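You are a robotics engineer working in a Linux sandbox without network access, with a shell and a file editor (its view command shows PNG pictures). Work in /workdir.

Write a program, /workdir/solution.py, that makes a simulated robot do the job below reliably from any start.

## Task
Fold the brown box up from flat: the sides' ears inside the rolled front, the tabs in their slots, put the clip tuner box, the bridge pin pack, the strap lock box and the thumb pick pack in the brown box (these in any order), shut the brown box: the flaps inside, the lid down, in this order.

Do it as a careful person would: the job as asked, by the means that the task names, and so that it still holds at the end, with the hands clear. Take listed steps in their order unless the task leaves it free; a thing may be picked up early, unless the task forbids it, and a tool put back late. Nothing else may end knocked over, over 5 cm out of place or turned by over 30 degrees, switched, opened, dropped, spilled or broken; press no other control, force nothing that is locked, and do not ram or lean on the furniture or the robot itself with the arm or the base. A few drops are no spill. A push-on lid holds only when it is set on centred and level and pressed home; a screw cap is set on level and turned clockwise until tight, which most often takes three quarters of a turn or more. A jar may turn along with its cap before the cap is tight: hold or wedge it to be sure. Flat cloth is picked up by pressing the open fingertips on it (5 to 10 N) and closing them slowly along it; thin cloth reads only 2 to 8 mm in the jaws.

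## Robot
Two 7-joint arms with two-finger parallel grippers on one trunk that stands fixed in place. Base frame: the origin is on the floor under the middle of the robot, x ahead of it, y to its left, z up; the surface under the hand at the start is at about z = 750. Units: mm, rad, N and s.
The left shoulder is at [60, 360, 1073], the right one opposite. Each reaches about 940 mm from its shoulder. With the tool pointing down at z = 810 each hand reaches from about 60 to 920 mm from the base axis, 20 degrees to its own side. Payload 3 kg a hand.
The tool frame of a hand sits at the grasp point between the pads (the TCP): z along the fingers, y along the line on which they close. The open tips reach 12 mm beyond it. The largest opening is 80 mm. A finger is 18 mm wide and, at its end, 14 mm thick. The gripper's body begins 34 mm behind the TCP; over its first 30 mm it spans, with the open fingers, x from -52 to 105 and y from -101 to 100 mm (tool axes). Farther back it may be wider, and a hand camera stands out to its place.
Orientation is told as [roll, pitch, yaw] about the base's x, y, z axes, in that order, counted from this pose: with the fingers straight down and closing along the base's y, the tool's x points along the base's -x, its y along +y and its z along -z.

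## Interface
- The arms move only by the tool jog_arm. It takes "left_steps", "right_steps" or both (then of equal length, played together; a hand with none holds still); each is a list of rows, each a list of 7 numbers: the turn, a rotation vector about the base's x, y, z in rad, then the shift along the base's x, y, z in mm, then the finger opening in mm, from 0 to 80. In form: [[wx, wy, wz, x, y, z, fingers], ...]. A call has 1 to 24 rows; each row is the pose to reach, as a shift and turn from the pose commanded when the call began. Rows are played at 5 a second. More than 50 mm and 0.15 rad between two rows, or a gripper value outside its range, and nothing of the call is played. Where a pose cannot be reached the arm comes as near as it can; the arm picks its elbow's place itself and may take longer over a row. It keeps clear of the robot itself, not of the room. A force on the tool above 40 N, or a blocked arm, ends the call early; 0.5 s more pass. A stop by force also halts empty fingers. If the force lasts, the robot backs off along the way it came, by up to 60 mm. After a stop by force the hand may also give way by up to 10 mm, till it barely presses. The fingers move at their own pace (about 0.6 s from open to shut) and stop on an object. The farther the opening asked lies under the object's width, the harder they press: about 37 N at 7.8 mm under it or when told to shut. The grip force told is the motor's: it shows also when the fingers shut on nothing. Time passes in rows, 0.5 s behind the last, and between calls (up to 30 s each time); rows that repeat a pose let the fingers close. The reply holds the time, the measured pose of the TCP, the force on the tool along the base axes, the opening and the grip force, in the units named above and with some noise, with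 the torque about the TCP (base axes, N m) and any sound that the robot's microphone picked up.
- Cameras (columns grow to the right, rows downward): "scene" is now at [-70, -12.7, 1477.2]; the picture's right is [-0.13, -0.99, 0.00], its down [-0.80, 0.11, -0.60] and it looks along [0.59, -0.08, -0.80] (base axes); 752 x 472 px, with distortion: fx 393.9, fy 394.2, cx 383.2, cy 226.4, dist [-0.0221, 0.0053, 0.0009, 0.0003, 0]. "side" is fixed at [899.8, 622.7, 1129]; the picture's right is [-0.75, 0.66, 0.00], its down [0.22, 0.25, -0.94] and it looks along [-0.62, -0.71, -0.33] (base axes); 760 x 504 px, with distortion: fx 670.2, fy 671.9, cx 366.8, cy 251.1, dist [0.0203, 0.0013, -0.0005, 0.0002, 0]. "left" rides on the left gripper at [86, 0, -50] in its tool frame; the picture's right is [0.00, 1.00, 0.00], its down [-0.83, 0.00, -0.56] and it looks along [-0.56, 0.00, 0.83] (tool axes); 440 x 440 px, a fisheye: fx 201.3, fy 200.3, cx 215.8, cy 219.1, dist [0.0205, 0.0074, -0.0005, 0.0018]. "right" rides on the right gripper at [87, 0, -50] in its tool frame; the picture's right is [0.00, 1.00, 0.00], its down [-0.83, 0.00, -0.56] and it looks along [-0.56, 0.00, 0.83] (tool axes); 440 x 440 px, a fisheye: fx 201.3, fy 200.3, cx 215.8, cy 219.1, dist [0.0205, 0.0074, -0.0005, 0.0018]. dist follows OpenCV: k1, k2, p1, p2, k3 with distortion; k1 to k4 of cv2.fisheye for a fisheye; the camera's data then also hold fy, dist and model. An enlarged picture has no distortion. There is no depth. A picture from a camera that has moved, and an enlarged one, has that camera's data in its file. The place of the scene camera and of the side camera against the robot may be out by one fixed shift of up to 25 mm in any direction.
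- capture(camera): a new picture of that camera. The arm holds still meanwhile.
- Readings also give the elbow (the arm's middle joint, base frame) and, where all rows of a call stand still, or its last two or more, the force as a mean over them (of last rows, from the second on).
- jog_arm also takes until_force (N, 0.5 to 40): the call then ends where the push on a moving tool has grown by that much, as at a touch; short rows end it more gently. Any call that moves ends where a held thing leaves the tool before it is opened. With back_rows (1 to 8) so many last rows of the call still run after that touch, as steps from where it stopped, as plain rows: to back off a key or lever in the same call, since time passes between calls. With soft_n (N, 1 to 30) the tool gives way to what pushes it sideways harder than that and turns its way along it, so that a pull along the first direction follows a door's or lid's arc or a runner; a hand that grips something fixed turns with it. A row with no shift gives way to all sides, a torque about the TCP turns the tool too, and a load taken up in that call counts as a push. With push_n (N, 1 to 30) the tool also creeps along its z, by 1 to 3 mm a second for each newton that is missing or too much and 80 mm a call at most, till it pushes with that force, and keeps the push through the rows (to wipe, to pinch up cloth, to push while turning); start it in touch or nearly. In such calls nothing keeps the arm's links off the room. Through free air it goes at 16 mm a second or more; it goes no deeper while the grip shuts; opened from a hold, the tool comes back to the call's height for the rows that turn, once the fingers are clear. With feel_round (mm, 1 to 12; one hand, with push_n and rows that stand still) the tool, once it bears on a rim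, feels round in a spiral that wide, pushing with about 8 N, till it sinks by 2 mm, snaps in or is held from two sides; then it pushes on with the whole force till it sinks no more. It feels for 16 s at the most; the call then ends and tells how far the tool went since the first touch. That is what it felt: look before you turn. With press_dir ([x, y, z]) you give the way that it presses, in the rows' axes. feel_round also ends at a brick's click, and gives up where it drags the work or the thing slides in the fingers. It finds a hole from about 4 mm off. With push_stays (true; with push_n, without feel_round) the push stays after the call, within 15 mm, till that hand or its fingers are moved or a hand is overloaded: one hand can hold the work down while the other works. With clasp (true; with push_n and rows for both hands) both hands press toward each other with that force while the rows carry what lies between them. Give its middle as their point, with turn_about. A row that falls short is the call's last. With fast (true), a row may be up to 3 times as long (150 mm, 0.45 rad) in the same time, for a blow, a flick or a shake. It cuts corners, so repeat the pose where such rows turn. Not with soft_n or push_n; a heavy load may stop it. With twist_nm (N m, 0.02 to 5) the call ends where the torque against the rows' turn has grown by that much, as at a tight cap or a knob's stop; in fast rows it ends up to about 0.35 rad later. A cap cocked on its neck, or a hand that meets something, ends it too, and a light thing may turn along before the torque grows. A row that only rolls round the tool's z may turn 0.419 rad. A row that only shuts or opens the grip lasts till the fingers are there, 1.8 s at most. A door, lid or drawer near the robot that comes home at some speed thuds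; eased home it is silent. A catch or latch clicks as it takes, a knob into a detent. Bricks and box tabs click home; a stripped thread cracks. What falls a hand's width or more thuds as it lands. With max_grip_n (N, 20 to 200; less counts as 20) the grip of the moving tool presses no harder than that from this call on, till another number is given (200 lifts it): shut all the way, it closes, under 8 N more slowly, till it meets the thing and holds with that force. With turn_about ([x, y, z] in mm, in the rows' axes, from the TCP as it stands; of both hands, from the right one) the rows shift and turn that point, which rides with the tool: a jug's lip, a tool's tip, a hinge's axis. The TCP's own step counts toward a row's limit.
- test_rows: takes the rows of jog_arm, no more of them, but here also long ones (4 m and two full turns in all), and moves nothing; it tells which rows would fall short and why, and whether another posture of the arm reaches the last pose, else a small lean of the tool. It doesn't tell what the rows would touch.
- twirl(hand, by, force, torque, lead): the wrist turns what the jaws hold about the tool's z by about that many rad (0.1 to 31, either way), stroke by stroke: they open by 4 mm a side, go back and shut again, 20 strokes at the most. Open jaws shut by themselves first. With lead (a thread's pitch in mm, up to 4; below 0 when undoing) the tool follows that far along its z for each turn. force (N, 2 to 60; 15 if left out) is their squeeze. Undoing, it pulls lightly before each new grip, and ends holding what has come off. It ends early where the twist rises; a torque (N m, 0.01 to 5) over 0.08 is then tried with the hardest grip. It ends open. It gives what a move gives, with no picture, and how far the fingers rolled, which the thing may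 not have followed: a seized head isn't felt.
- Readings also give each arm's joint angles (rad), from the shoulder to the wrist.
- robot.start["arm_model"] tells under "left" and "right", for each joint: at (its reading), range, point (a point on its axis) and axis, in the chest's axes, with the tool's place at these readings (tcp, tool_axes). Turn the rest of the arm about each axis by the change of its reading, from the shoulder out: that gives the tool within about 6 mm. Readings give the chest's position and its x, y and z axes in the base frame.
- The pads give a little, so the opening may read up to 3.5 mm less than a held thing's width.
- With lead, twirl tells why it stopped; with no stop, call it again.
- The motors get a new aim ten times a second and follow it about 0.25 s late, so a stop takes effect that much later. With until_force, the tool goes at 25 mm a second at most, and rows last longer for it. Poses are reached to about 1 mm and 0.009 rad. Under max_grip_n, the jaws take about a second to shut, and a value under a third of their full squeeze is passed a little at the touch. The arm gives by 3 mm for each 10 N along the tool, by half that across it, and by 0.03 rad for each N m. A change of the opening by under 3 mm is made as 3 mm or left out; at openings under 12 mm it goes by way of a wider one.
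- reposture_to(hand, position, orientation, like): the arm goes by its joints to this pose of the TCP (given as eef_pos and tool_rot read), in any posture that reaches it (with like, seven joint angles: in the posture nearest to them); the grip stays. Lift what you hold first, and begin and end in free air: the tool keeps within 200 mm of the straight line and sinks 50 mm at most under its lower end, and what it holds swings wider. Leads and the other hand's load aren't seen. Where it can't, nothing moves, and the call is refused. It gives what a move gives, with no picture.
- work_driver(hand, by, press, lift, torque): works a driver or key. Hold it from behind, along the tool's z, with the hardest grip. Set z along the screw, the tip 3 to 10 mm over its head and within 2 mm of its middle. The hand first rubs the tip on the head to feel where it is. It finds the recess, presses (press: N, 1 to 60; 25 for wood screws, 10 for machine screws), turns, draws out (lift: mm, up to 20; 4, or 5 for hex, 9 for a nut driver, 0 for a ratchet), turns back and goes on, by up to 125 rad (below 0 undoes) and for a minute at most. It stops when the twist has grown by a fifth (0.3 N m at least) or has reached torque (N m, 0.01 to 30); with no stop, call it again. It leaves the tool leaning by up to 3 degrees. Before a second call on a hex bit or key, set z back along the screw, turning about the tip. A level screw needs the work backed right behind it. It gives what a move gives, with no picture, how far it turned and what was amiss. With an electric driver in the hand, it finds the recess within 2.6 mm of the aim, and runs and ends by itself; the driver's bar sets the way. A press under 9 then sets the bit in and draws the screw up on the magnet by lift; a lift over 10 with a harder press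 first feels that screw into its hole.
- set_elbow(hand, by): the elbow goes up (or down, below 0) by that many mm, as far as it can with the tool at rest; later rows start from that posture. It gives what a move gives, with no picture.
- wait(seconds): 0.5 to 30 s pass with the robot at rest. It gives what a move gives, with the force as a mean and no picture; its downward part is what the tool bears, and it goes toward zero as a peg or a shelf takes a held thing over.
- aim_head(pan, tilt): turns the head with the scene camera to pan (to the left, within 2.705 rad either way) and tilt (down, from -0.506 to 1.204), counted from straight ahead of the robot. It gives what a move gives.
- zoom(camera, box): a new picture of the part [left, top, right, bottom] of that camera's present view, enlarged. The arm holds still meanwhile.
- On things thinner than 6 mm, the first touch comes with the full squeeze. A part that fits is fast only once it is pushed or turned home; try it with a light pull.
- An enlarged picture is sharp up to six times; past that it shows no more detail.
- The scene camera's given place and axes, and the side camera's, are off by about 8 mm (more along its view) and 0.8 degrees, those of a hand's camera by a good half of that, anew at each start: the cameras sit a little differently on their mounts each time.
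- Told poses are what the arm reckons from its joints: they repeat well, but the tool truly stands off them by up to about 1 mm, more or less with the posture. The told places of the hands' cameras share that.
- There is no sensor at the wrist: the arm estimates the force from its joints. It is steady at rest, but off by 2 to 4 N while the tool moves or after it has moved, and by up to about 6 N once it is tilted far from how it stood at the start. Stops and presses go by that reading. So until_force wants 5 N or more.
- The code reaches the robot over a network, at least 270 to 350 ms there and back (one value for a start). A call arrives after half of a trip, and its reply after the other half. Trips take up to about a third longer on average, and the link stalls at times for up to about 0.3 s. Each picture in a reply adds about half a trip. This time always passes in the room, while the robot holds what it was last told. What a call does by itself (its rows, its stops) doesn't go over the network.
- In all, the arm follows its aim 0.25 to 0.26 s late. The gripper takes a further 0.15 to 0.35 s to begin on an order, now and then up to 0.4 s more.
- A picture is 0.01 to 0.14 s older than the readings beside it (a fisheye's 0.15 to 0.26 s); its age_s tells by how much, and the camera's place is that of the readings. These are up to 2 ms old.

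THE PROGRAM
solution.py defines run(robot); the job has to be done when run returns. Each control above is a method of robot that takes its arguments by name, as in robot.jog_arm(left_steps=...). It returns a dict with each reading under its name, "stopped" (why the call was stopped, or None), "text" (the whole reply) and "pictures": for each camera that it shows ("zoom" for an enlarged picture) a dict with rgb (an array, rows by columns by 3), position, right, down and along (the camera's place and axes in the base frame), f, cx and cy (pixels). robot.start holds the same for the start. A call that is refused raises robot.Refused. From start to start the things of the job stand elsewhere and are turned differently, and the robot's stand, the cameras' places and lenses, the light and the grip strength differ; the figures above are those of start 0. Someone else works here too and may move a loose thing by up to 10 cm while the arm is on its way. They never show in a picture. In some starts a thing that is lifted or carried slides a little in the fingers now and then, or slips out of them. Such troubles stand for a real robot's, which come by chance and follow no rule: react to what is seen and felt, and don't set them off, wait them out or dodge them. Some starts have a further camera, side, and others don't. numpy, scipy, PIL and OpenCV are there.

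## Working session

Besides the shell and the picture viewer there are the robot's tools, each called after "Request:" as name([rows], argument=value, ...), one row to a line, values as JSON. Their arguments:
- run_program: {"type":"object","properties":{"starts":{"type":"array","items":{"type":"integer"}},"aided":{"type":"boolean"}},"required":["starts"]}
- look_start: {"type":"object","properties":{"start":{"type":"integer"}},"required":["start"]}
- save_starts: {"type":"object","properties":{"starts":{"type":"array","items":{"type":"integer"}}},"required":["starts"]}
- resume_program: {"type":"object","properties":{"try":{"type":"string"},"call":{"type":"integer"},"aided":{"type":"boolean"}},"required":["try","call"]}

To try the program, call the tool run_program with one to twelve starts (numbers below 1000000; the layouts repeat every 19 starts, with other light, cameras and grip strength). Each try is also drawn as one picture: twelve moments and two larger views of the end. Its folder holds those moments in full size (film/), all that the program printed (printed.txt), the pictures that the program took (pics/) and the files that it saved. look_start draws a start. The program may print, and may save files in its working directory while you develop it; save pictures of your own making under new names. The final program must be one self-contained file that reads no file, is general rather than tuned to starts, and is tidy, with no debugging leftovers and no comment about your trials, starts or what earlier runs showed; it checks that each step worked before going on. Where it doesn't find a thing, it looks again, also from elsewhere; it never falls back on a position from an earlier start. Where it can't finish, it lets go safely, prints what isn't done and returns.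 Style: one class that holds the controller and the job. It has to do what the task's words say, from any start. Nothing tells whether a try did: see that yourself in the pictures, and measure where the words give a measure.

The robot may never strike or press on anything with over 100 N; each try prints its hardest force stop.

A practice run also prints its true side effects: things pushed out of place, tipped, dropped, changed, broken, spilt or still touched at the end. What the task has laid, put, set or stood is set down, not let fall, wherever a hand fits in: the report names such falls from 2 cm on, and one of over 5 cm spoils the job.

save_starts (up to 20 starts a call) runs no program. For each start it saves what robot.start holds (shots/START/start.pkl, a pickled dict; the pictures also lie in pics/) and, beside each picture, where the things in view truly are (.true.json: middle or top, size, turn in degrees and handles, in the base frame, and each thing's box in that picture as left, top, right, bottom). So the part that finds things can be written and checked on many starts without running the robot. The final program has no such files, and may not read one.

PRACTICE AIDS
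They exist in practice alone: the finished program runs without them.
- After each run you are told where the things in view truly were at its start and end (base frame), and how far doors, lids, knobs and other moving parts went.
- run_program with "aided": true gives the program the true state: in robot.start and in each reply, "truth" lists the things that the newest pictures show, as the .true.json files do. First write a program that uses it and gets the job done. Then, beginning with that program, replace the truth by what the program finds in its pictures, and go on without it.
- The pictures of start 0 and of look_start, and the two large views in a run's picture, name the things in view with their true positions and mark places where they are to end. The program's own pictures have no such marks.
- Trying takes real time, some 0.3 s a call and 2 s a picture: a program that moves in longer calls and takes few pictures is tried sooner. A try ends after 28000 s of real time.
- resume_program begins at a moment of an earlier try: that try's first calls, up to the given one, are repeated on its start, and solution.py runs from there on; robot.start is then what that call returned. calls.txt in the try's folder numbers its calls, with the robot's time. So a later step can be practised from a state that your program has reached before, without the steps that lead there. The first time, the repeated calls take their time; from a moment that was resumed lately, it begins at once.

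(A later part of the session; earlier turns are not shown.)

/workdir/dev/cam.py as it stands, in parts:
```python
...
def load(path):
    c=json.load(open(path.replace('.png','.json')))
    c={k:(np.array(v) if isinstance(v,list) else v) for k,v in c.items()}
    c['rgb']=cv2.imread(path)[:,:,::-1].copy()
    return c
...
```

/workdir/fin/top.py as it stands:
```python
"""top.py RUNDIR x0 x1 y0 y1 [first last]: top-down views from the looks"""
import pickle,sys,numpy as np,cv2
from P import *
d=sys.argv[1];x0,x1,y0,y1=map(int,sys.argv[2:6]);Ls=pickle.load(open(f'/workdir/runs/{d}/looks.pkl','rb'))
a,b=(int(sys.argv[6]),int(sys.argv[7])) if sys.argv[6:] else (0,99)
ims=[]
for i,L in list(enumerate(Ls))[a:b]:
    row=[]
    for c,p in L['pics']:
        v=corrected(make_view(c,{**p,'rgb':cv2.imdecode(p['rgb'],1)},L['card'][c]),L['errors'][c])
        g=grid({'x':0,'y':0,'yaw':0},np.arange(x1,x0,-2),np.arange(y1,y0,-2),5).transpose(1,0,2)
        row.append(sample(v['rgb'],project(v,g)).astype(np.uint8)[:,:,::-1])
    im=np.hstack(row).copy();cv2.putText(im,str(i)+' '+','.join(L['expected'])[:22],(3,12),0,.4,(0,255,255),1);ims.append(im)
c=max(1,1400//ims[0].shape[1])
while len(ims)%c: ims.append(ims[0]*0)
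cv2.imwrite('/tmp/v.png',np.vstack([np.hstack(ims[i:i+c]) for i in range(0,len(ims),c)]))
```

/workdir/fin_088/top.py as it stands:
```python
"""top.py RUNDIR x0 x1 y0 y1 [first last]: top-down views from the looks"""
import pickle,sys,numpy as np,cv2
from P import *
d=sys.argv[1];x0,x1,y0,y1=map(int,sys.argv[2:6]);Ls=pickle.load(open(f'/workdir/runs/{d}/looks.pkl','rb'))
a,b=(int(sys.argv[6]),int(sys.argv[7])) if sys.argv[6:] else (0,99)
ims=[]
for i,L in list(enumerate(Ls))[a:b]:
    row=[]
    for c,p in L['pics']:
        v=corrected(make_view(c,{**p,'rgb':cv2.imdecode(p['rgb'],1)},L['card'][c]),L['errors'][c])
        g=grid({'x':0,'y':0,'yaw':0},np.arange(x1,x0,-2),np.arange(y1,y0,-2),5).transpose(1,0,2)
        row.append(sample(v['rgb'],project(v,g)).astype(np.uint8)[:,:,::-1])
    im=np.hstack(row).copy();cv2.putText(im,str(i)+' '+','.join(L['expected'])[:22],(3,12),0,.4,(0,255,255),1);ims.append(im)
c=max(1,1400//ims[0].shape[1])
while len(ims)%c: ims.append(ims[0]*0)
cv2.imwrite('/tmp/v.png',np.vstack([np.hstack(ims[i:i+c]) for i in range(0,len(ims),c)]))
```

View /tmp/v.png

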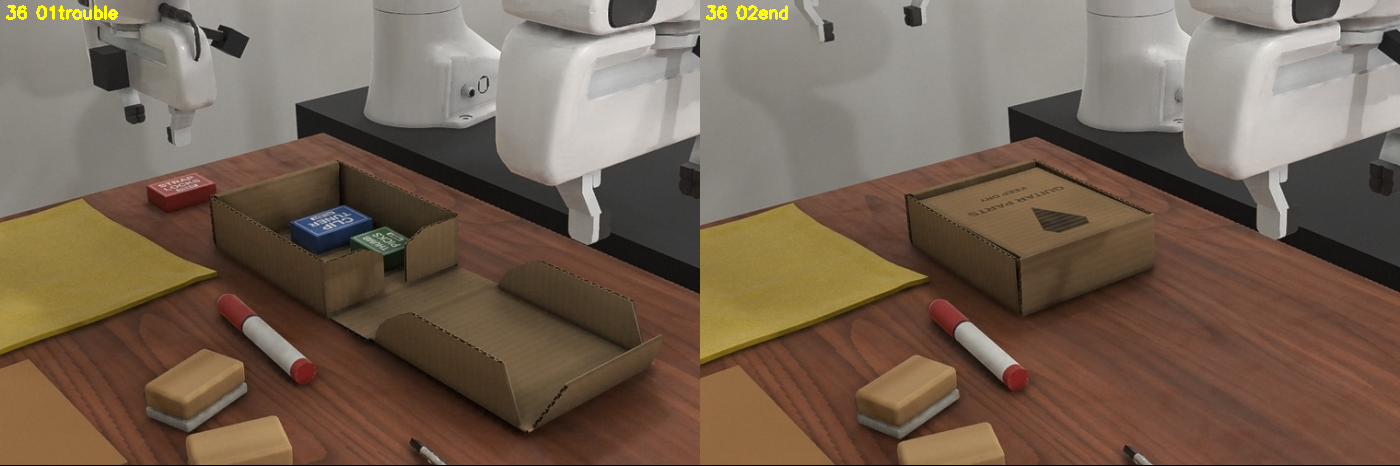

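```bash
cd /workdir/runs/088_start36; ls . film | head -60; python3 - <<'E'
import pickle
Ls=pickle.load(open('looks.pkl','rb'))
for i,L in enumerate(Ls):
    m=[ (k,v['centre'],v.get('yaw')) for k,v in L['T'].items() if 'marker' in k]
    print(i,list(L['expected']),m, {k:round(L['box'][k]) for k in ('x','y','yaw')})
E
cat printed.txt | tail -20
```

```text
.:
calls.txt
film
film.png
log.txt
looks.pkl
pics
printed.txt
solution.py
state.pkl
v_01trouble.jpg
v_02end.jpg

film:
00_0s.png
01_20s.png
02_81s.png
03_105s.png
04_148s.png
05_194s.png
06_273s.png
07_346s.png
08_429s.png
09_533s.png
10_734s.png
11_828s.png
0 [] [] {'x': 347, 'y': 22, 'yaw': -20}
1 [] [] {'x': 347, 'y': 22, 'yaw': -20}
2 [] [] {'x': 324, 'y': -42, 'yaw': -20}
3 [] [] {'x': 299, 'y': -41, 'yaw': -3}
4 [] [] {'x': 314, 'y': -40, 'yaw': 0}
5 ['near side'] [] {'x': 318, 'y': -41, 'yaw': 0}
6 [] [] {'x': 377, 'y': -40, 'yaw': 1}
7 ['far side'] [] {'x': 378, 'y': -40, 'yaw': 0}
8 ['far side'] [] {'x': 377, 'y': -40, 'yaw': 1}
9 ['far wing'] [] {'x': 378, 'y': -41, 'yaw': 1}
10 ['near wing'] [] {'x': 378, 'y': -40, 'yaw': 1}
11 ['near wing', 'far wing'] [] {'x': 383, 'y': -39, 'yaw': 2}
12 ['near side', 'far side'] [] {'x': 385, 'y': -39, 'yaw': 2}
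13 ['near front ear', 'far front ear'] [] {'x': 385, 'y': -40, 'yaw': 2}
14 ['front'] [] {'x': 389, 'y': -41, 'yaw': 3}
15 ['front', 'top', 'inner'] [] {'x': 391, 'y': -24, 'yaw': 3}
16 ['near back ear', 'far back ear'] [] {'x': 392, 'y': -25, 'yaw': 4}
17 ['flap'] [] {'x': 409, 'y': -50, 'yaw': 0}
18 [] [('marker pen', [534.0, 40.0, 758.0], -94.0)] {'x': 408, 'y': -54, 'yaw': 0}
19 [] [('marker pen', [534.0, 40.0, 758.0], -94.0)] {'x': 407, 'y': -56, 'yaw': 0}
20 [] [('marker pen', [534.0, 40.0, 758.0], -94.0)] {'x': 408, 'y': -54, 'yaw': 0}
21 [] [('marker pen', [534.0, 40.0, 758.0], -94.0)] {'x': 408, 'y': -54, 'yaw': 0}
22 [] [('marker pen', [534.0, 40.0, 758.0], -94.0)] {'x': 408, 'y': -54, 'yaw': 0}
23 [] [('marker pen', [534.0, 40.0, 758.0], -94.0)] {'x': 408, 'y': -56, 'yaw': 0}
24 ['back', 'lid'] [('marker pen', [534.0, 40.0, 758.0], -94.0)] {'x': 410, 'y': -70, 'yaw': 0}
25 ['back', 'lid', 'flap'] [('marker pen', [534.0, 40.0, 758.0], -94.0)] {'x': 413, 'y': -72, 'yaw': 0}
26 ['back', 'lid', 'flap'] [('marker pen', [534.0, 40.0, 758.0], -94.0)] {'x': 410, 'y': -72, 'yaw': 0}
Trouble while trying to pack the strap lock box: the strap lock box has moved
```

```bash
cd /workdir; ls shots | tr '\n' ' '; python3 - <<'E'
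import json,glob
for s in (17,36):
  for f in glob.glob(f'/workdir/shots/{s}/**/*.true.json',recursive=True):
    d=json.load(open(f)); d=d if isinstance(d,list) else d.get('things',d)
    for t in d:
        if 'marker' in t['name']: print(s,f[-22:],t)
E
cd fin; python3 top.py 088_start36 400 640 -120 200 0 12; cp /tmp/v.png /tmp/v2.png;  python3 show.py 088 36 | head -30
```

```text
0 1 10 11 12 13 14 15 16 17 18 2 3 4 5 6 7 8 9 == 088_start36
 23.6 at(130,22,-20.2) err(1.7,1.2,0.7) q0.97 F2,3 
  edge 217.0 -0.0 work(377,-42) 4
MARK #11 survey
  park slb from(201,-256,98) to(204,-265,20) lean0
  spot slb True 130 0.81 at(203,-258,97) err(2.4,-0.1,-1.5) 
 68.4 at(130,22,-20.3) moved(-0,0,-0.1) err(1.5,1.2,0.6) q0.99 F2,2 
  park ctb from(81,-255,55) to(143,-299,30) lean8
  spot ctb True 130 0.87 at(82,-258,55) err(2.1,-0.6,-0.5) 
 99.4 at(130,22,-20.3) moved(-0,0,-0.0) err(1.5,1.4,0.6) q0.97 F1,2 
  skim 0.0
 115.9 at(107,-42,-20.0) moved(1,2,0.4) err(2.2,1.6,-0.0) q0.98 F2,2 
  contacts (120.7, 280) (131.8, -115)
  skim 0.8 1.6
 140.2 at(82,-41,-3.4) moved(-13,-1,-3.4) err(2.9,0.5,0.5) q0.94 F1,2 
  contacts (120.7, 280) (-133.3, 10)
  skim 1.0 0.5
 161.8 at(97,-40,-0.2) moved(2,1,-0.2) err(2.4,0.8,-0.3) q0.95 F1,2  #66 bring the blank to the
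 184.5 at(101,-41,-0.1) moved(4,-0,0.1) err(3.0,0.5,-0.1) ns=40 q0.94 F22,4  #76 near side 44
 203.9 at(160,-40,0.8) moved(0,0,0.9) err(2.1,-0.2,-0.2) q0.97 F2,2  #85 push the blank back
 231.4 at(161,-40,0.3) moved(1,0,-0.5) err(3.1,1.2,0.3) fs=15 q0.72 F20,5  #97 far side 16
 254.9 at(160,-40,0.6) moved(-1,-0,0.3) err(2.4,-0.0,0.6) fs=47/46 q0.99 F5,20  #108 far side 50
 284.6 at(161,-41,0.6) moved(1,-1,0.0) err(2.0,0.4,-0.4) fw=19/18 q0.96 F21,3  #120 far wing 18
  ! 297.7 enter:761 left hand out of reach, approached as far as the arm can: row 1 elbow left -55 -> [128.3, 376.0, 1392.0]
     l[-78 225  82] w60.0 F[0 0 0] q[-1.7  0.2  2.1  3.  -0.9  0.2  1.3] r[136  61  79] w0.0 F[ 2 -1  0] q[-1.7 -1.1  2.   1.7  1.1  1.6  0. ]
 314.4 at(161,-40,0.9) moved(-0,1,0.3) err(1.7,0.4,-0.1) nw=19 q0.97 F29,7  #133 near wing 18
 355.9 at(166,-39,1.7) moved(5,1,0.8) err(1.9,0.1,-0.3) fw=90/90 nw=89/89 q0.89 F25,20  #150 near wing and
 395.9 at(168,-39,2.5) moved(2,-0,0.8) err(1.9,0.8,0.5) fs=81/81 ns=84 q0.79 F19,21  #167 near side and
 425.7 at(168,-40,2.5) moved(0,-1,-0.0) err(2.4,-0.1,0.5) ffe=83/80 nfe=84/82 q0.84 F26,3  #177 near front ea
 454.9 at(172,-41,2.7) moved(4,-1,0.2) err(2.1,-0.3,-0.4) fr=18/17 q0.83 F6,30  #190 front 18
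```

View /workdir/runs/088_start36/film.png

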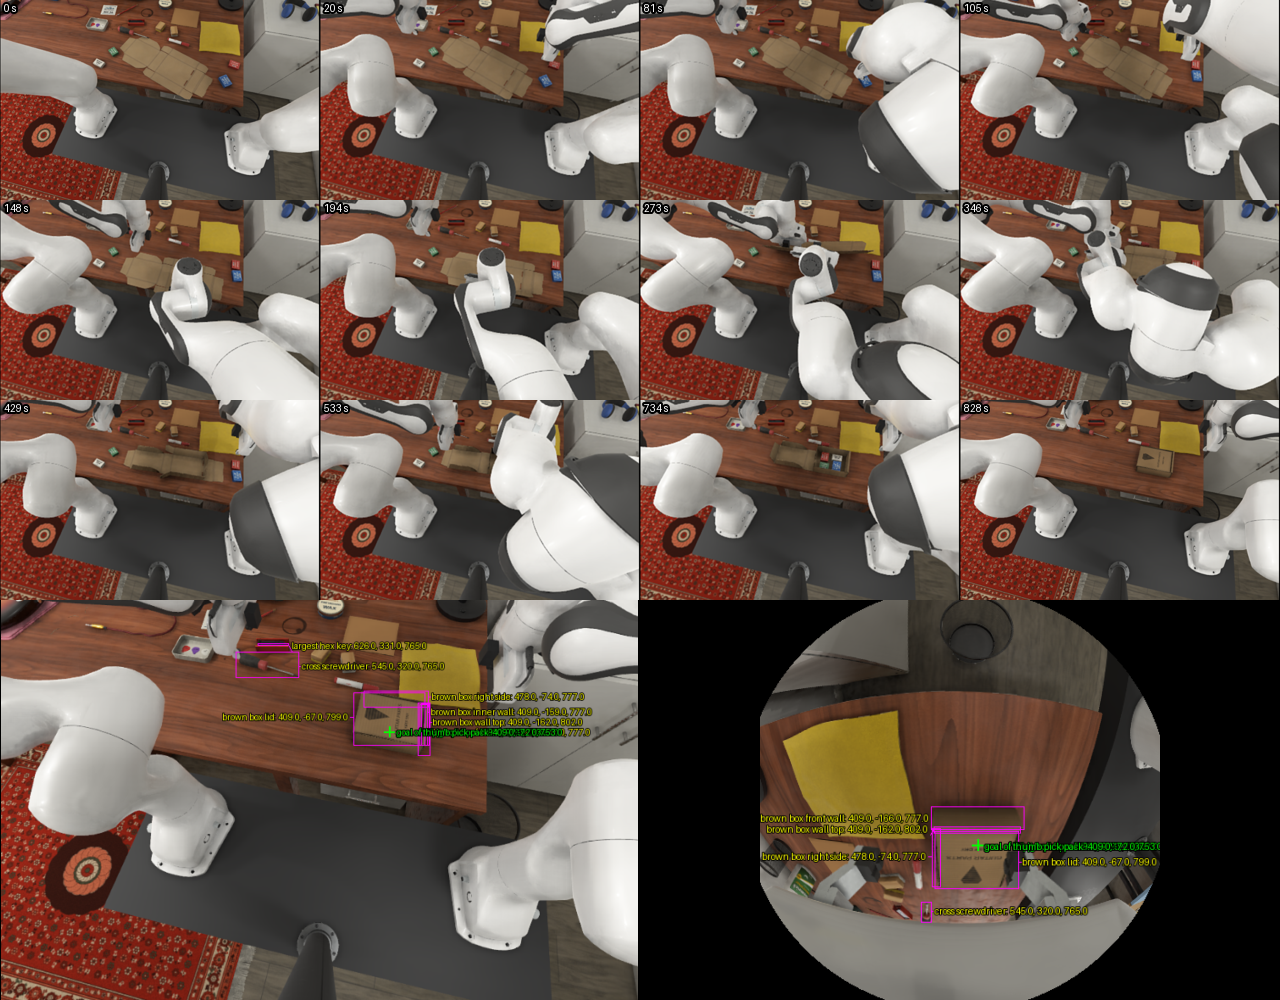

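```bash
cd /workdir/runs/088_start36/film; python3 - <<'E'
import cv2,glob,numpy as np
fs=sorted(glob.glob('*.png')); ims=[]
for f in fs:
    im=cv2.imread(f); h,w=im.shape[:2]
    c=im[int(.05*h):int(.36*h),int(.42*w):int(.68*w)]
    c=cv2.resize(c,(340,255),interpolation=cv2.INTER_CUBIC); cv2.putText(c,f,(3,14),0,.5,(0,255,255),1); ims.append(c)
cv2.imwrite('/tmp/v.png',np.vstack([np.hstack(ims[i:i+4]) for i in (0,4,8)]))
E
```

```text
(no output)
```

View /tmp/v.png

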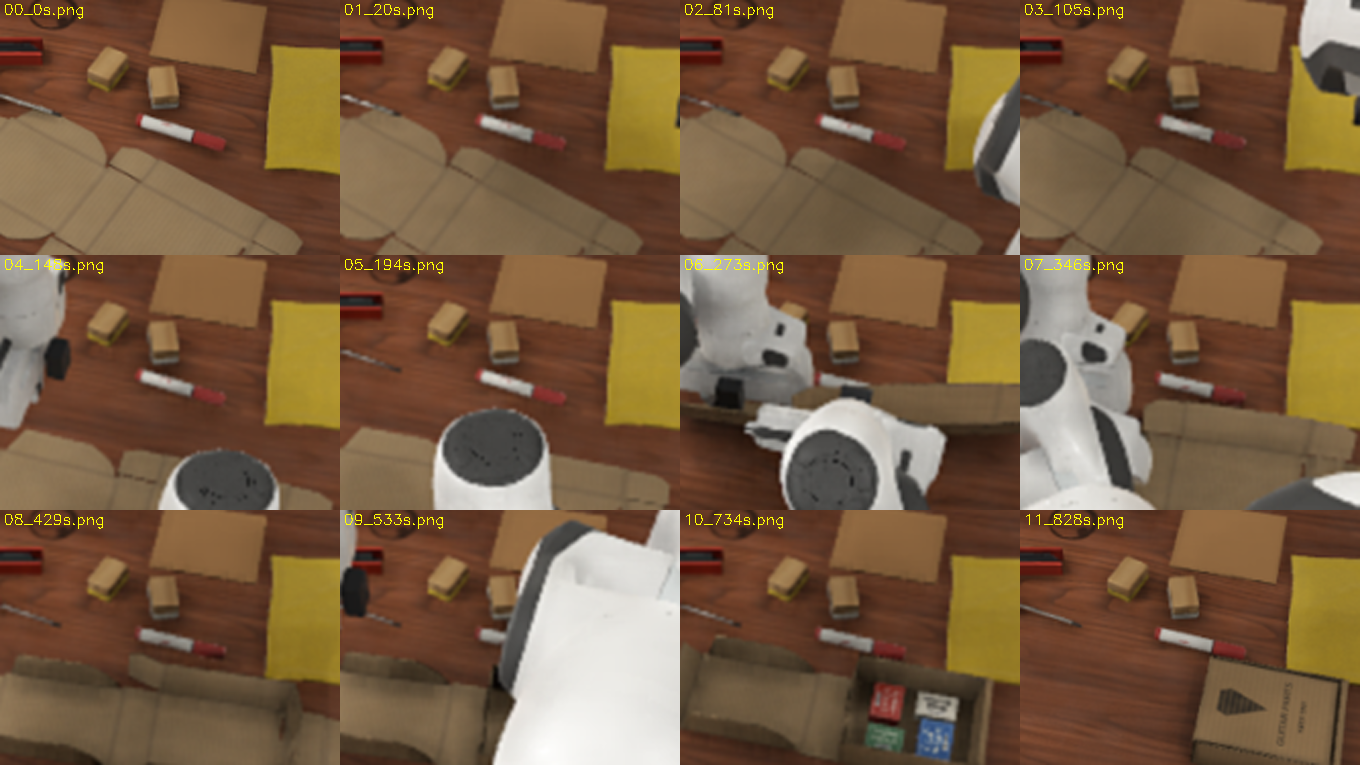

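```bash
cd /workdir/fin; python3 show.py 088 15 -t 32 | cut -c1-260; cat x4.py; cat x2.py; tail -75 /workdir/runs/088_start15/calls.txt | cut -c1-110 | head -90
```

```text
== 088_start15
  spot ctb True 80 0.75 at(-24,-33,-1) err(1.3,-0.8,-0.5) 
  spot bpp True 80 0.79 at(35,-27,90) err(1.8,-1.3,1.0) 
  spot tpp True 80 0.86 at(-33,39,89) err(2.3,1.2,-0.5) 
  spot slb True 80 0.76 at(25,44,3) err(2.8,2.2,3.0) 
 598.9 at(96,-70,-0.2) moved(0,0,0.0) err(2.0,-1.0,-0.3) q0.78 F4,2  #286 pack the strap lock bo
 636.4 at(98,-69,-0.0) moved(2,1,0.2) err(1.3,-0.2,-0.1) ba=27 li=2/-0 q0.94 F6,7  #302 raise the lid 32,6
  ! 661.1 close_lid:1406 stopped in row 9 (right hand): the force on the tool passed its limit at 40 N (the reading
     l[ 0 67 71] w79.7 F[-2  4 -1] q[-0.7  1.2  1.2  2.3 -1.5  0.6  1.5] r[  0 -94  66] w10.0 F[1 0 2] q[ 2.1 -1.  -2.   2.5 -1.3  0.6 -0.4]
  TROUBLE stopped in row 9 (right hand): the force on the tool passed its limit at 40 N (t
     l[ 0 67 71] w79.7 F[-2  4 -1] q[-0.7  1.2  1.2  2.3 -1.5  0.6  1.5] r[  0 -94  66] w10.0 F[1 0 2] q[ 2.1 -1.  -2.   2.5 -1.3  0.6 -0.4]
  shot 1 trouble fr=90 to=85 in=94 ba=90 li=68 fl=94 ffe=90 fbe=90 nfe=90 nbe=93 [ 1. -4.  1.] 0.0
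 669.1 at(101,-75,0.6) moved(3,-6,0.6) err(2.0,-0.9,0.5) ba=46 li=47/36 fl=47/55 q0.99 F13,5 
  ! 684.0 close_lid:1402 stopped in row 5 (left hand): the force on the tool passed its limit at 50 N (the readings
     l[  0  97 127] w79.9 F[0 3 2] q[-0.9  1.3  1.3  2.4 -1.4  0.5  1.3] r[ 69 -61  40] w2.7 F[0 0 3] q[ 2.2 -1.2 -2.1  2.3 -1.2  0.5 -0.7]
  TROUBLE stopped in row 5 (left hand): the force on the tool passed its limit at 50 N (th
     l[  0  97 127] w79.9 F[0 3 2] q[-0.9  1.3  1.3  2.4 -1.4  0.5  1.3] r[ 69 -61  40] w2.7 F[0 0 3] q[ 2.2 -1.2 -2.1  2.3 -1.2  0.5 -0.7]
  shot 2 trouble fr=89 to=85 in=94 ba=59 li=64 fs=90 fw=93 ffe=90 fbe=100 nw=87 [-1. -2.  1.] 1.0
 695.7 at(101,-78,1.8) moved(0,-3,1.2) err(1.3,-1.0,-0.2) ba=34 li=47/52 fl=47/64 q0.82 F5,3 
  ! 710.3 close_lid:1402 stopped in row 5 (left hand): the force on the tool passed its limit at 61 N (the readings
     l[  3  97 128] w79.9 F[1 0 3] q[-0.7  0.8  1.1  2.5 -0.6  0.   0.8] r[ 70 -63  40] w2.7 F[0 0 1] q[ 2.2 -1.2 -2.1  2.3 -1.2  0.5 -0.7]
  TROUBLE stopped in row 5 (left hand): the force on the tool passed its limit at 61 N (th
     l[  3  97 128] w79.9 F[1 0 3] q[-0.7  0.8  1.1  2.5 -0.6  0.   0.8] r[ 70 -63  40] w2.7 F[0 0 1] q[ 2.2 -1.2 -2.1  2.3 -1.2  0.5 -0.7]
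  shot 3 trouble fr=90 to=85 in=94 ba=58 li=65 fs=90 fw=93 ffe=90 fbe=98 nw=86 [-0. -2.  1.] 1.0
 721.4 at(103,-81,3.1) moved(1,-3,1.2) err(0.8,-0.7,0.0) ba=34 li=53/52 fl=47/64 q0.86 F20,9 
  ! 735.6 close_lid:1402 stopped in row 5 (left hand): the force on the tool passed its limit at 54 N (the readings
     l[  3 101 127] w79.9 F[0 3 1] q[-0.7  0.7  1.1  2.5 -0.6 -0.   0.8] r[ 70 -60  40] w2.7 F[2 1 0] q[ 2.2 -1.2 -2.1  2.2 -1.1  0.5 -0.8]
  TROUBLE stopped in row 5 (left hand): the force on the tool passed its limit at 54 N (th
     l[  3 101 127] w79.9 F[0 3 1] q[-0.7  0.7  1.1  2.5 -0.6 -0.   0.8] r[ 70 -60  40] w2.7 F[2 1 0] q[ 2.2 -1.2 -2.1  2.2 -1.1  0.5 -0.8]
  shot 4 trouble fr=90 to=85 in=94 ba=59 li=64 fs=90 fw=93 ffe=90 fbe=99 nw=85 [ 0. -1.  1.] 1.0
 747.4 at(105,-83,3.9) moved(2,-2,0.8) err(1.8,-0.9,-0.2) ba=34 li=47/52 fl=47/64 q0.89 F25,11 
  shot 5 end fr=89 to=85 in=94 li=52 fl=64 fs=90 ffe=90 ns=89 nfe=90 [-2.  1.  1.] 0.0
END 757.1 105
def run(robot):
    s = Dev.__new__(Dev)
    Dev.__init__(s, robot)
    H = pickle.load(open(f'/workdir/runs/{SRC}/state.pkl', 'rb'))
    st = [v for v in H.values() if v['finished'][-1].startswith('fold the front')][-1]
    aims = s.aims; s.__dict__.update(st); s.aims = aims
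    s.aims[RIGHT] = in_base(s.box, (vec(0, -71.5, 24), tool(), 0)) if EXACT else aims[RIGHT]
    s.box.update(frame_at(s.box, 0, 16.8))
    s.sync([RIGHT])
    def fingers(z, opening): return vec(0, -71.5 + 0, z + 12), tool(), opening
    s.hands(); s.shot('a', (0, -70, 40), 130)
    def go(rows, step=3, **k):
        s.move({RIGHT: [fingers(*r) for r in rows]}, step, **k); s.log(s.now, rows); s.hands(); s.shot('l', (0, -70, 40), 130)
    try: trial(s, go)
    except Exception: s.log(traceback.format_exc())
EXACT = False
def rest(s, tag):
    s.shot(tag, (0, 150, 60), 200); t = s.T.get('lid')
    if t and 'lid' in s.fresh:
        _, y, z = to_frame(s.box, t['centre']); _, y0, z0 = to_frame(s.box, s.T['brown box']['centre']); li = t['now']
        b = min(np.arange(-10, 100, .5), key=lambda b: np.hypot(91.7 + 50 * cos_sin(b)[0] + 86.5 * cos_sin(b + li)[0] - y + y0, 50 * cos_sin(b)[1] + 86.5 * cos_sin(b + li)[1] - z + z0))
        s.log('   back~', float(b), 'lid', float(li), *[f"{h[0]}F{np.round(rz(-s.box['yaw']) @ s.reading[h + '_ft_force']).astype(int)}" for h in HANDS])
Dev.rest = rest
def move(s, *a, **k):
    BoxPacker.move(s, *a, **k)
    if traceback.extract_stack()[-2].name in s.SHOTS: s.rest('m')
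Dev.move = move
300 636.6 s capture
301 637.3 s capture
302 639.5 s wait
303 641.4 s jog_arm
304 642.8 s jog_arm
305 644.4 s jog_arm
306 648.0 s jog_arm
307 649.8 s jog_arm
308 651.0 s jog_arm
309 652.8 s jog_arm
310 656.1 s jog_arm
311 658.1 s jog_arm
312 661.1 s jog_arm
313 661.4 s zoom
314 663.2 s jog_arm
315 664.8 s jog_arm
316 666.8 s jog_arm
317 669.1 s jog_arm
318 669.4 s capture
319 670.0 s capture
320 673.6 s jog_arm
321 674.8 s jog_arm
322 676.4 s jog_arm
323 678.7 s jog_arm
324 680.4 s jog_arm
325 682.1 s jog_arm
326 684.0 s jog_arm
327 684.3 s zoom
328 686.2 s jog_arm
329 687.8 s jog_arm
330 689.6 s jog_arm
331 691.6 s jog_arm
332 694.1 s jog_arm
333 695.7 s reposture_to
334 696.0 s capture
335 696.6 s capture
336 699.7 s jog_arm
337 700.9 s jog_arm
338 702.5 s jog_arm
339 704.9 s jog_arm
340 706.8 s jog_arm
341 708.5 s jog_arm
342 710.3 s jog_arm
343 710.6 s zoom
344 712.6 s jog_arm
345 714.2 s jog_arm
346 715.8 s jog_arm
347 717.8 s jog_arm
348 720.3 s jog_arm
349 721.4 s reposture_to
350 721.6 s capture
351 722.2 s capture
352 725.6 s jog_arm
353 726.8 s jog_arm
354 728.4 s jog_arm
355 730.8 s jog_arm
356 732.6 s jog_arm
357 733.8 s jog_arm
358 735.6 s jog_arm
359 735.9 s zoom
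360 737.9 s jog_arm
361 739.5 s jog_arm
362 741.3 s jog_arm
363 743.3 s jog_arm
364 745.3 s jog_arm
365 746.3 s reposture_to
366 747.4 s reposture_to
367 747.8 s capture
368 748.4 s capture
369 751.2 s jog_arm
370 752.8 s jog_arm
371 754.4 s jog_arm
372 756.0 s jog_arm
373 757.1 s reposture_to
374 757.4 s zoom
```

```bash
cd /workdir/fin; python3 show.py 088 35 | cut -c1-230 | sed -n 18,40p; python3 show.py 088 9 | cut -c1-230 | grep -B3 -A6 -i "refus"; python3 show.py 088 32 | cut -c1-230 | grep -B3 -A6 -i "TROUBLE"
```

```text
 170.7 at(91,29,0.2) moved(0,-0,-0.0) err(-0.5,-0.6,-0.3) q0.95 F4,3 
  skim 1.3
 191.2 at(94,-32,0.5) moved(2,-0,0.3) err(-0.7,-0.5,0.0) q0.92 F2,3  #70 bring the blank to the
 217.1 at(96,-33,0.7) moved(2,-0,0.2) err(0.0,-0.5,0.2) ns=34 q0.94 F19,4 q2=-1.44 #81 near side 44 #82 push the blank back
 245.3 at(96,-34,0.3) moved(0,0,-0.4) err(0.5,-0.4,-0.2) fs=16 q0.89 F6,18  #93 far side 16
 271.5 at(95,-33,0.2) moved(-1,-0,-0.1) err(-0.7,-0.7,-0.3) fs=48/48 q0.90 F21,6  #104 far side 50
 299.8 at(96,-33,0.1) moved(1,1,-0.1) err(-0.8,-0.8,-0.4) fw=16/17 q0.93 F15,3 q2=-1.46 #116 far wing 18
 327.6 at(98,-34,1.1) moved(2,1,1.0) err(-0.4,-0.4,-0.4) nw=17/17 q0.91 F23,5  #128 near wing 18
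 369.4 at(97,-33,0.2) moved(-1,0,-0.9) err(-0.3,-0.2,-0.3) fw=93/91 nw=89/92 q0.84 F15,17 q2=-1.53 #145 near wing and
 417.1 at(100,-34,-0.4) moved(3,1,-0.6) err(0.0,-0.1,0.1) fs=83/83 ns=80 q0.90 F20,21  #163 near side and
 453.2 at(101,-34,-0.5) moved(0,0,-0.0) err(-0.3,-0.7,0.1) ffe=83/80 nfe=84/84 q0.85 F18,2  #175 near front ea
 484.8 at(102,-35,-0.2) moved(1,-0,0.2) err(0.1,0.0,0.3) fr=17/17 q0.87 F4,22 q2=-1.41 #189 front 18
  ! 514.1 latch:1207 stopped in row 6 (right hand): the held thing left the tool; the commanded pose is now the
     l[ 70 135 117] w29.7 F[ 1 -1 -2] q[-0.4  1.2  1.2  1.6 -0.8  1.1 -1.5] r[  0 -72  25] w27.2 F[3 2 3] q[-1.2 -1.   2.   2.4  1.4  0.9  0.5]
  ! 519.9 latch:1215 heard: click, click
 532.7 at(105,-26,0.1) moved(3,-1,0.3) err(1.3,-1.4,0.6) fr=90/89 to=90/84 in=90/95 q0.72 F3,5  #209 roll the front in 52,5
 566.4 at(104,-27,0.5) moved(-1,-2,0.4) err(0.5,-2.1,-0.0) fbe=85 nbe=86 q0.76 F4,3 q2=-1.45 #223 near back ear
 604.6 at(100,-37,0.1) moved(-0,-1,0.1) err(0.8,-1.9,-0.4) to=90/77 in=90/102 fl=27/1 q0.71 F8,11 q2=-1.45
 641.5 at(102,-53,-0.4) moved(2,-2,-0.4) err(1.1,-1.1,0.2) to=90/77 in=90/102 li=0/10 fl=62/60 q0.69 F4,3 q2=-1.43 #257 flap 62
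  spot ctb True 130 0.88 at(178,-113,91) err(0.1,0.8,0.5) 
  spot ctb True 80 0.89 at(-22,-34,180) err(-0.5,-1.1,1.0) 
 669.6 at(102,-54,-0.3) moved(-0,-2,0.1) err(1.0,-1.7,0.2) to=90/77 in=90/102 li=0/9 q0.69 F3,3  #273 pack the clip tuner bo
  spot bpp True 130 0.81 at(-53,529,136) err(-0.5,-0.1,2.5) 
 295.7 at(111,-55,2.3) moved(-0,-1,-0.0) err(1.6,-0.4,0.2) ffe=84/80 nfe=83/82 q0.90 F19,2  #124 near front ea
  ! 313.0 tilt_over_front:1170 stopped in row 8 (left hand): the held thing left the tool; the commanded pose is now the 
     l[ 65 176 245] w0.0 F[1 0 1] q[-0.5  0.8  1.3  1.7 -1.   1.5 -0.6] r[   1 -127   18] w39.8 F[-1  0  4] q[-2.  -0.9  2.3  2.1  1.4  0.9 -2.3]
  REFUSED jog_arm row 1 steps farther than a row can; nothing moved
 322.4 at(111,-56,2.0) moved(1,-0,-0.3) err(1.3,-0.7,-0.1) fr=6/4 q0.86 F2,23 
 351.7 at(115,-56,2.2) moved(3,-0,0.1) err(1.8,0.0,0.1) fr=18/17 q0.88 F4,23  #150 front 18
  ! 387.9 latch:1215 heard: click, click
 401.9 at(115,-40,2.5) moved(1,-1,0.3) err(2.1,-1.0,0.4) fr=90/89 to=90/87 in=90/92 q0.79 F3,7  #171 roll the front in 52,5
 436.0 at(116,-40,2.5) moved(1,-0,0.0) err(2.9,-0.4,0.4) fbe=85 nbe=85 q0.87 F5,3  #186 near back ear
 473.6 at(93,-65,-0.3) moved(-7,-7,-0.3) err(2.9,-5.3,-0.4) fl=61/62 q0.74 F3,2  #204 flap 62
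 77.6 at(166,-3,-16.0) moved(-0,-0,-0.0) err(-0.5,0.1,0.1) q0.99 F3,2 
  park tpp from(-167,208,-25) to(-152,401,16) lean0
  spot tpp True 130 0.83 at(-168,208,64) err(0.1,0.5,0.0) 
  TROUBLE the thumb pick pack is not between the fingers
     l[-167  208   20] w0.0 F[ 1 -1 -1] q[-1.   0.7  1.   2.7 -1.5  0.6  0.6] r[  40 -279  192] w80.0 F[1 1 0] q[-1.  -0.7  1.3  2.7  0.9  1.  -1.7]
  shot 1 trouble fr=-0 to=-0 in=-0 ba=-0 li=0 fl=0 fw=-0 ns=-0 nw=0 nbe=0 [ 1. -0.  1.] 0.0
 109.0 at(166,-3,-16.1) moved(0,-0,-0.0) err(-0.3,-0.0,0.0) q0.99 F3,3 
  park tpp from(-194,261,-11) to(-152,401,16) lean0
  ! 124.7 pick:1274 left hand out of reach, approached as far as the arm can: row 1 elbow left -55 -> [131.9, 438.9, 1382.1]
     l[-194  261   80] w80.0 F[0 1 0] q[-1.7  0.2  1.7  2.9 -0.8  0.3  0.3] r[  41 -280  192] w80.0 F[1 1 0] q[-1.  -0.7  1.3  2.7  0.9  0.9 -1.7]
  spot tpp True 130 0.81 at(-195,262,79) err(1.1,0.6,-2.0) 
  ! 127.1 pick:1280 stopped in row 1 (left hand): the arm was blocked (arm near the robot's body); the command
     l[-196  260   73] w64.0 F[ 1 -2  0] q[-1.6  0.2  1.6  2.9 -0.7  0.3  0.2] r[  41 -280  192] w80.0 F[0 0 0] q[-1.  -0.7  1.3  2.7  0.9  0.9 -1.7]
  TROUBLE stopped in row 1 (left hand): the arm was blocked (arm near the robot's body); t
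     l[-196  260   73] w64.0 F[ 1 -2  0] q[-1.6  0.2  1.6  2.9 -0.7  0.3  0.2] r[  41 -280  192] w80.0 F[0 0 0] q[-1.  -0.7  1.3  2.7  0.9  0.9 -1.7]
  shot 2 trouble fr=-0 to=-0 in=-0 ba=-0 li=0 fl=0 ffe=0 nw=0 nfe=-0 nbe=0 [0. 0. 1.] 0.0
  ! 128.8 let_go:793 left hand out of reach, approached as far as the arm can: row 1 elbow left -55 -> [141.0, 423.9, 1382.9]
     l[-196  260   73] w64.0 F[ 2 -1  0] q[-1.6  0.2  1.6  2.9 -0.7  0.3  0.2] r[  41 -280  192] w80.0 F[1 0 0] q[-1.  -0.7  1.3  2.7  0.9  0.9 -1.7]
 138.7 at(166,-3,-16.0) moved(0,-0,0.0) err(-0.1,-0.1,0.1) q0.99 F2,2 
  park tpp from(-195,261,-11) to(-152,401,25) lean4
  spot tpp True 130 0.82 at(-196,262,79) err(0.4,0.5,-2.0) 
 172.9 at(166,-3,-16.0) moved(-0,0,-0.0) err(-0.2,0.0,0.1) q0.99 F2,3 
```

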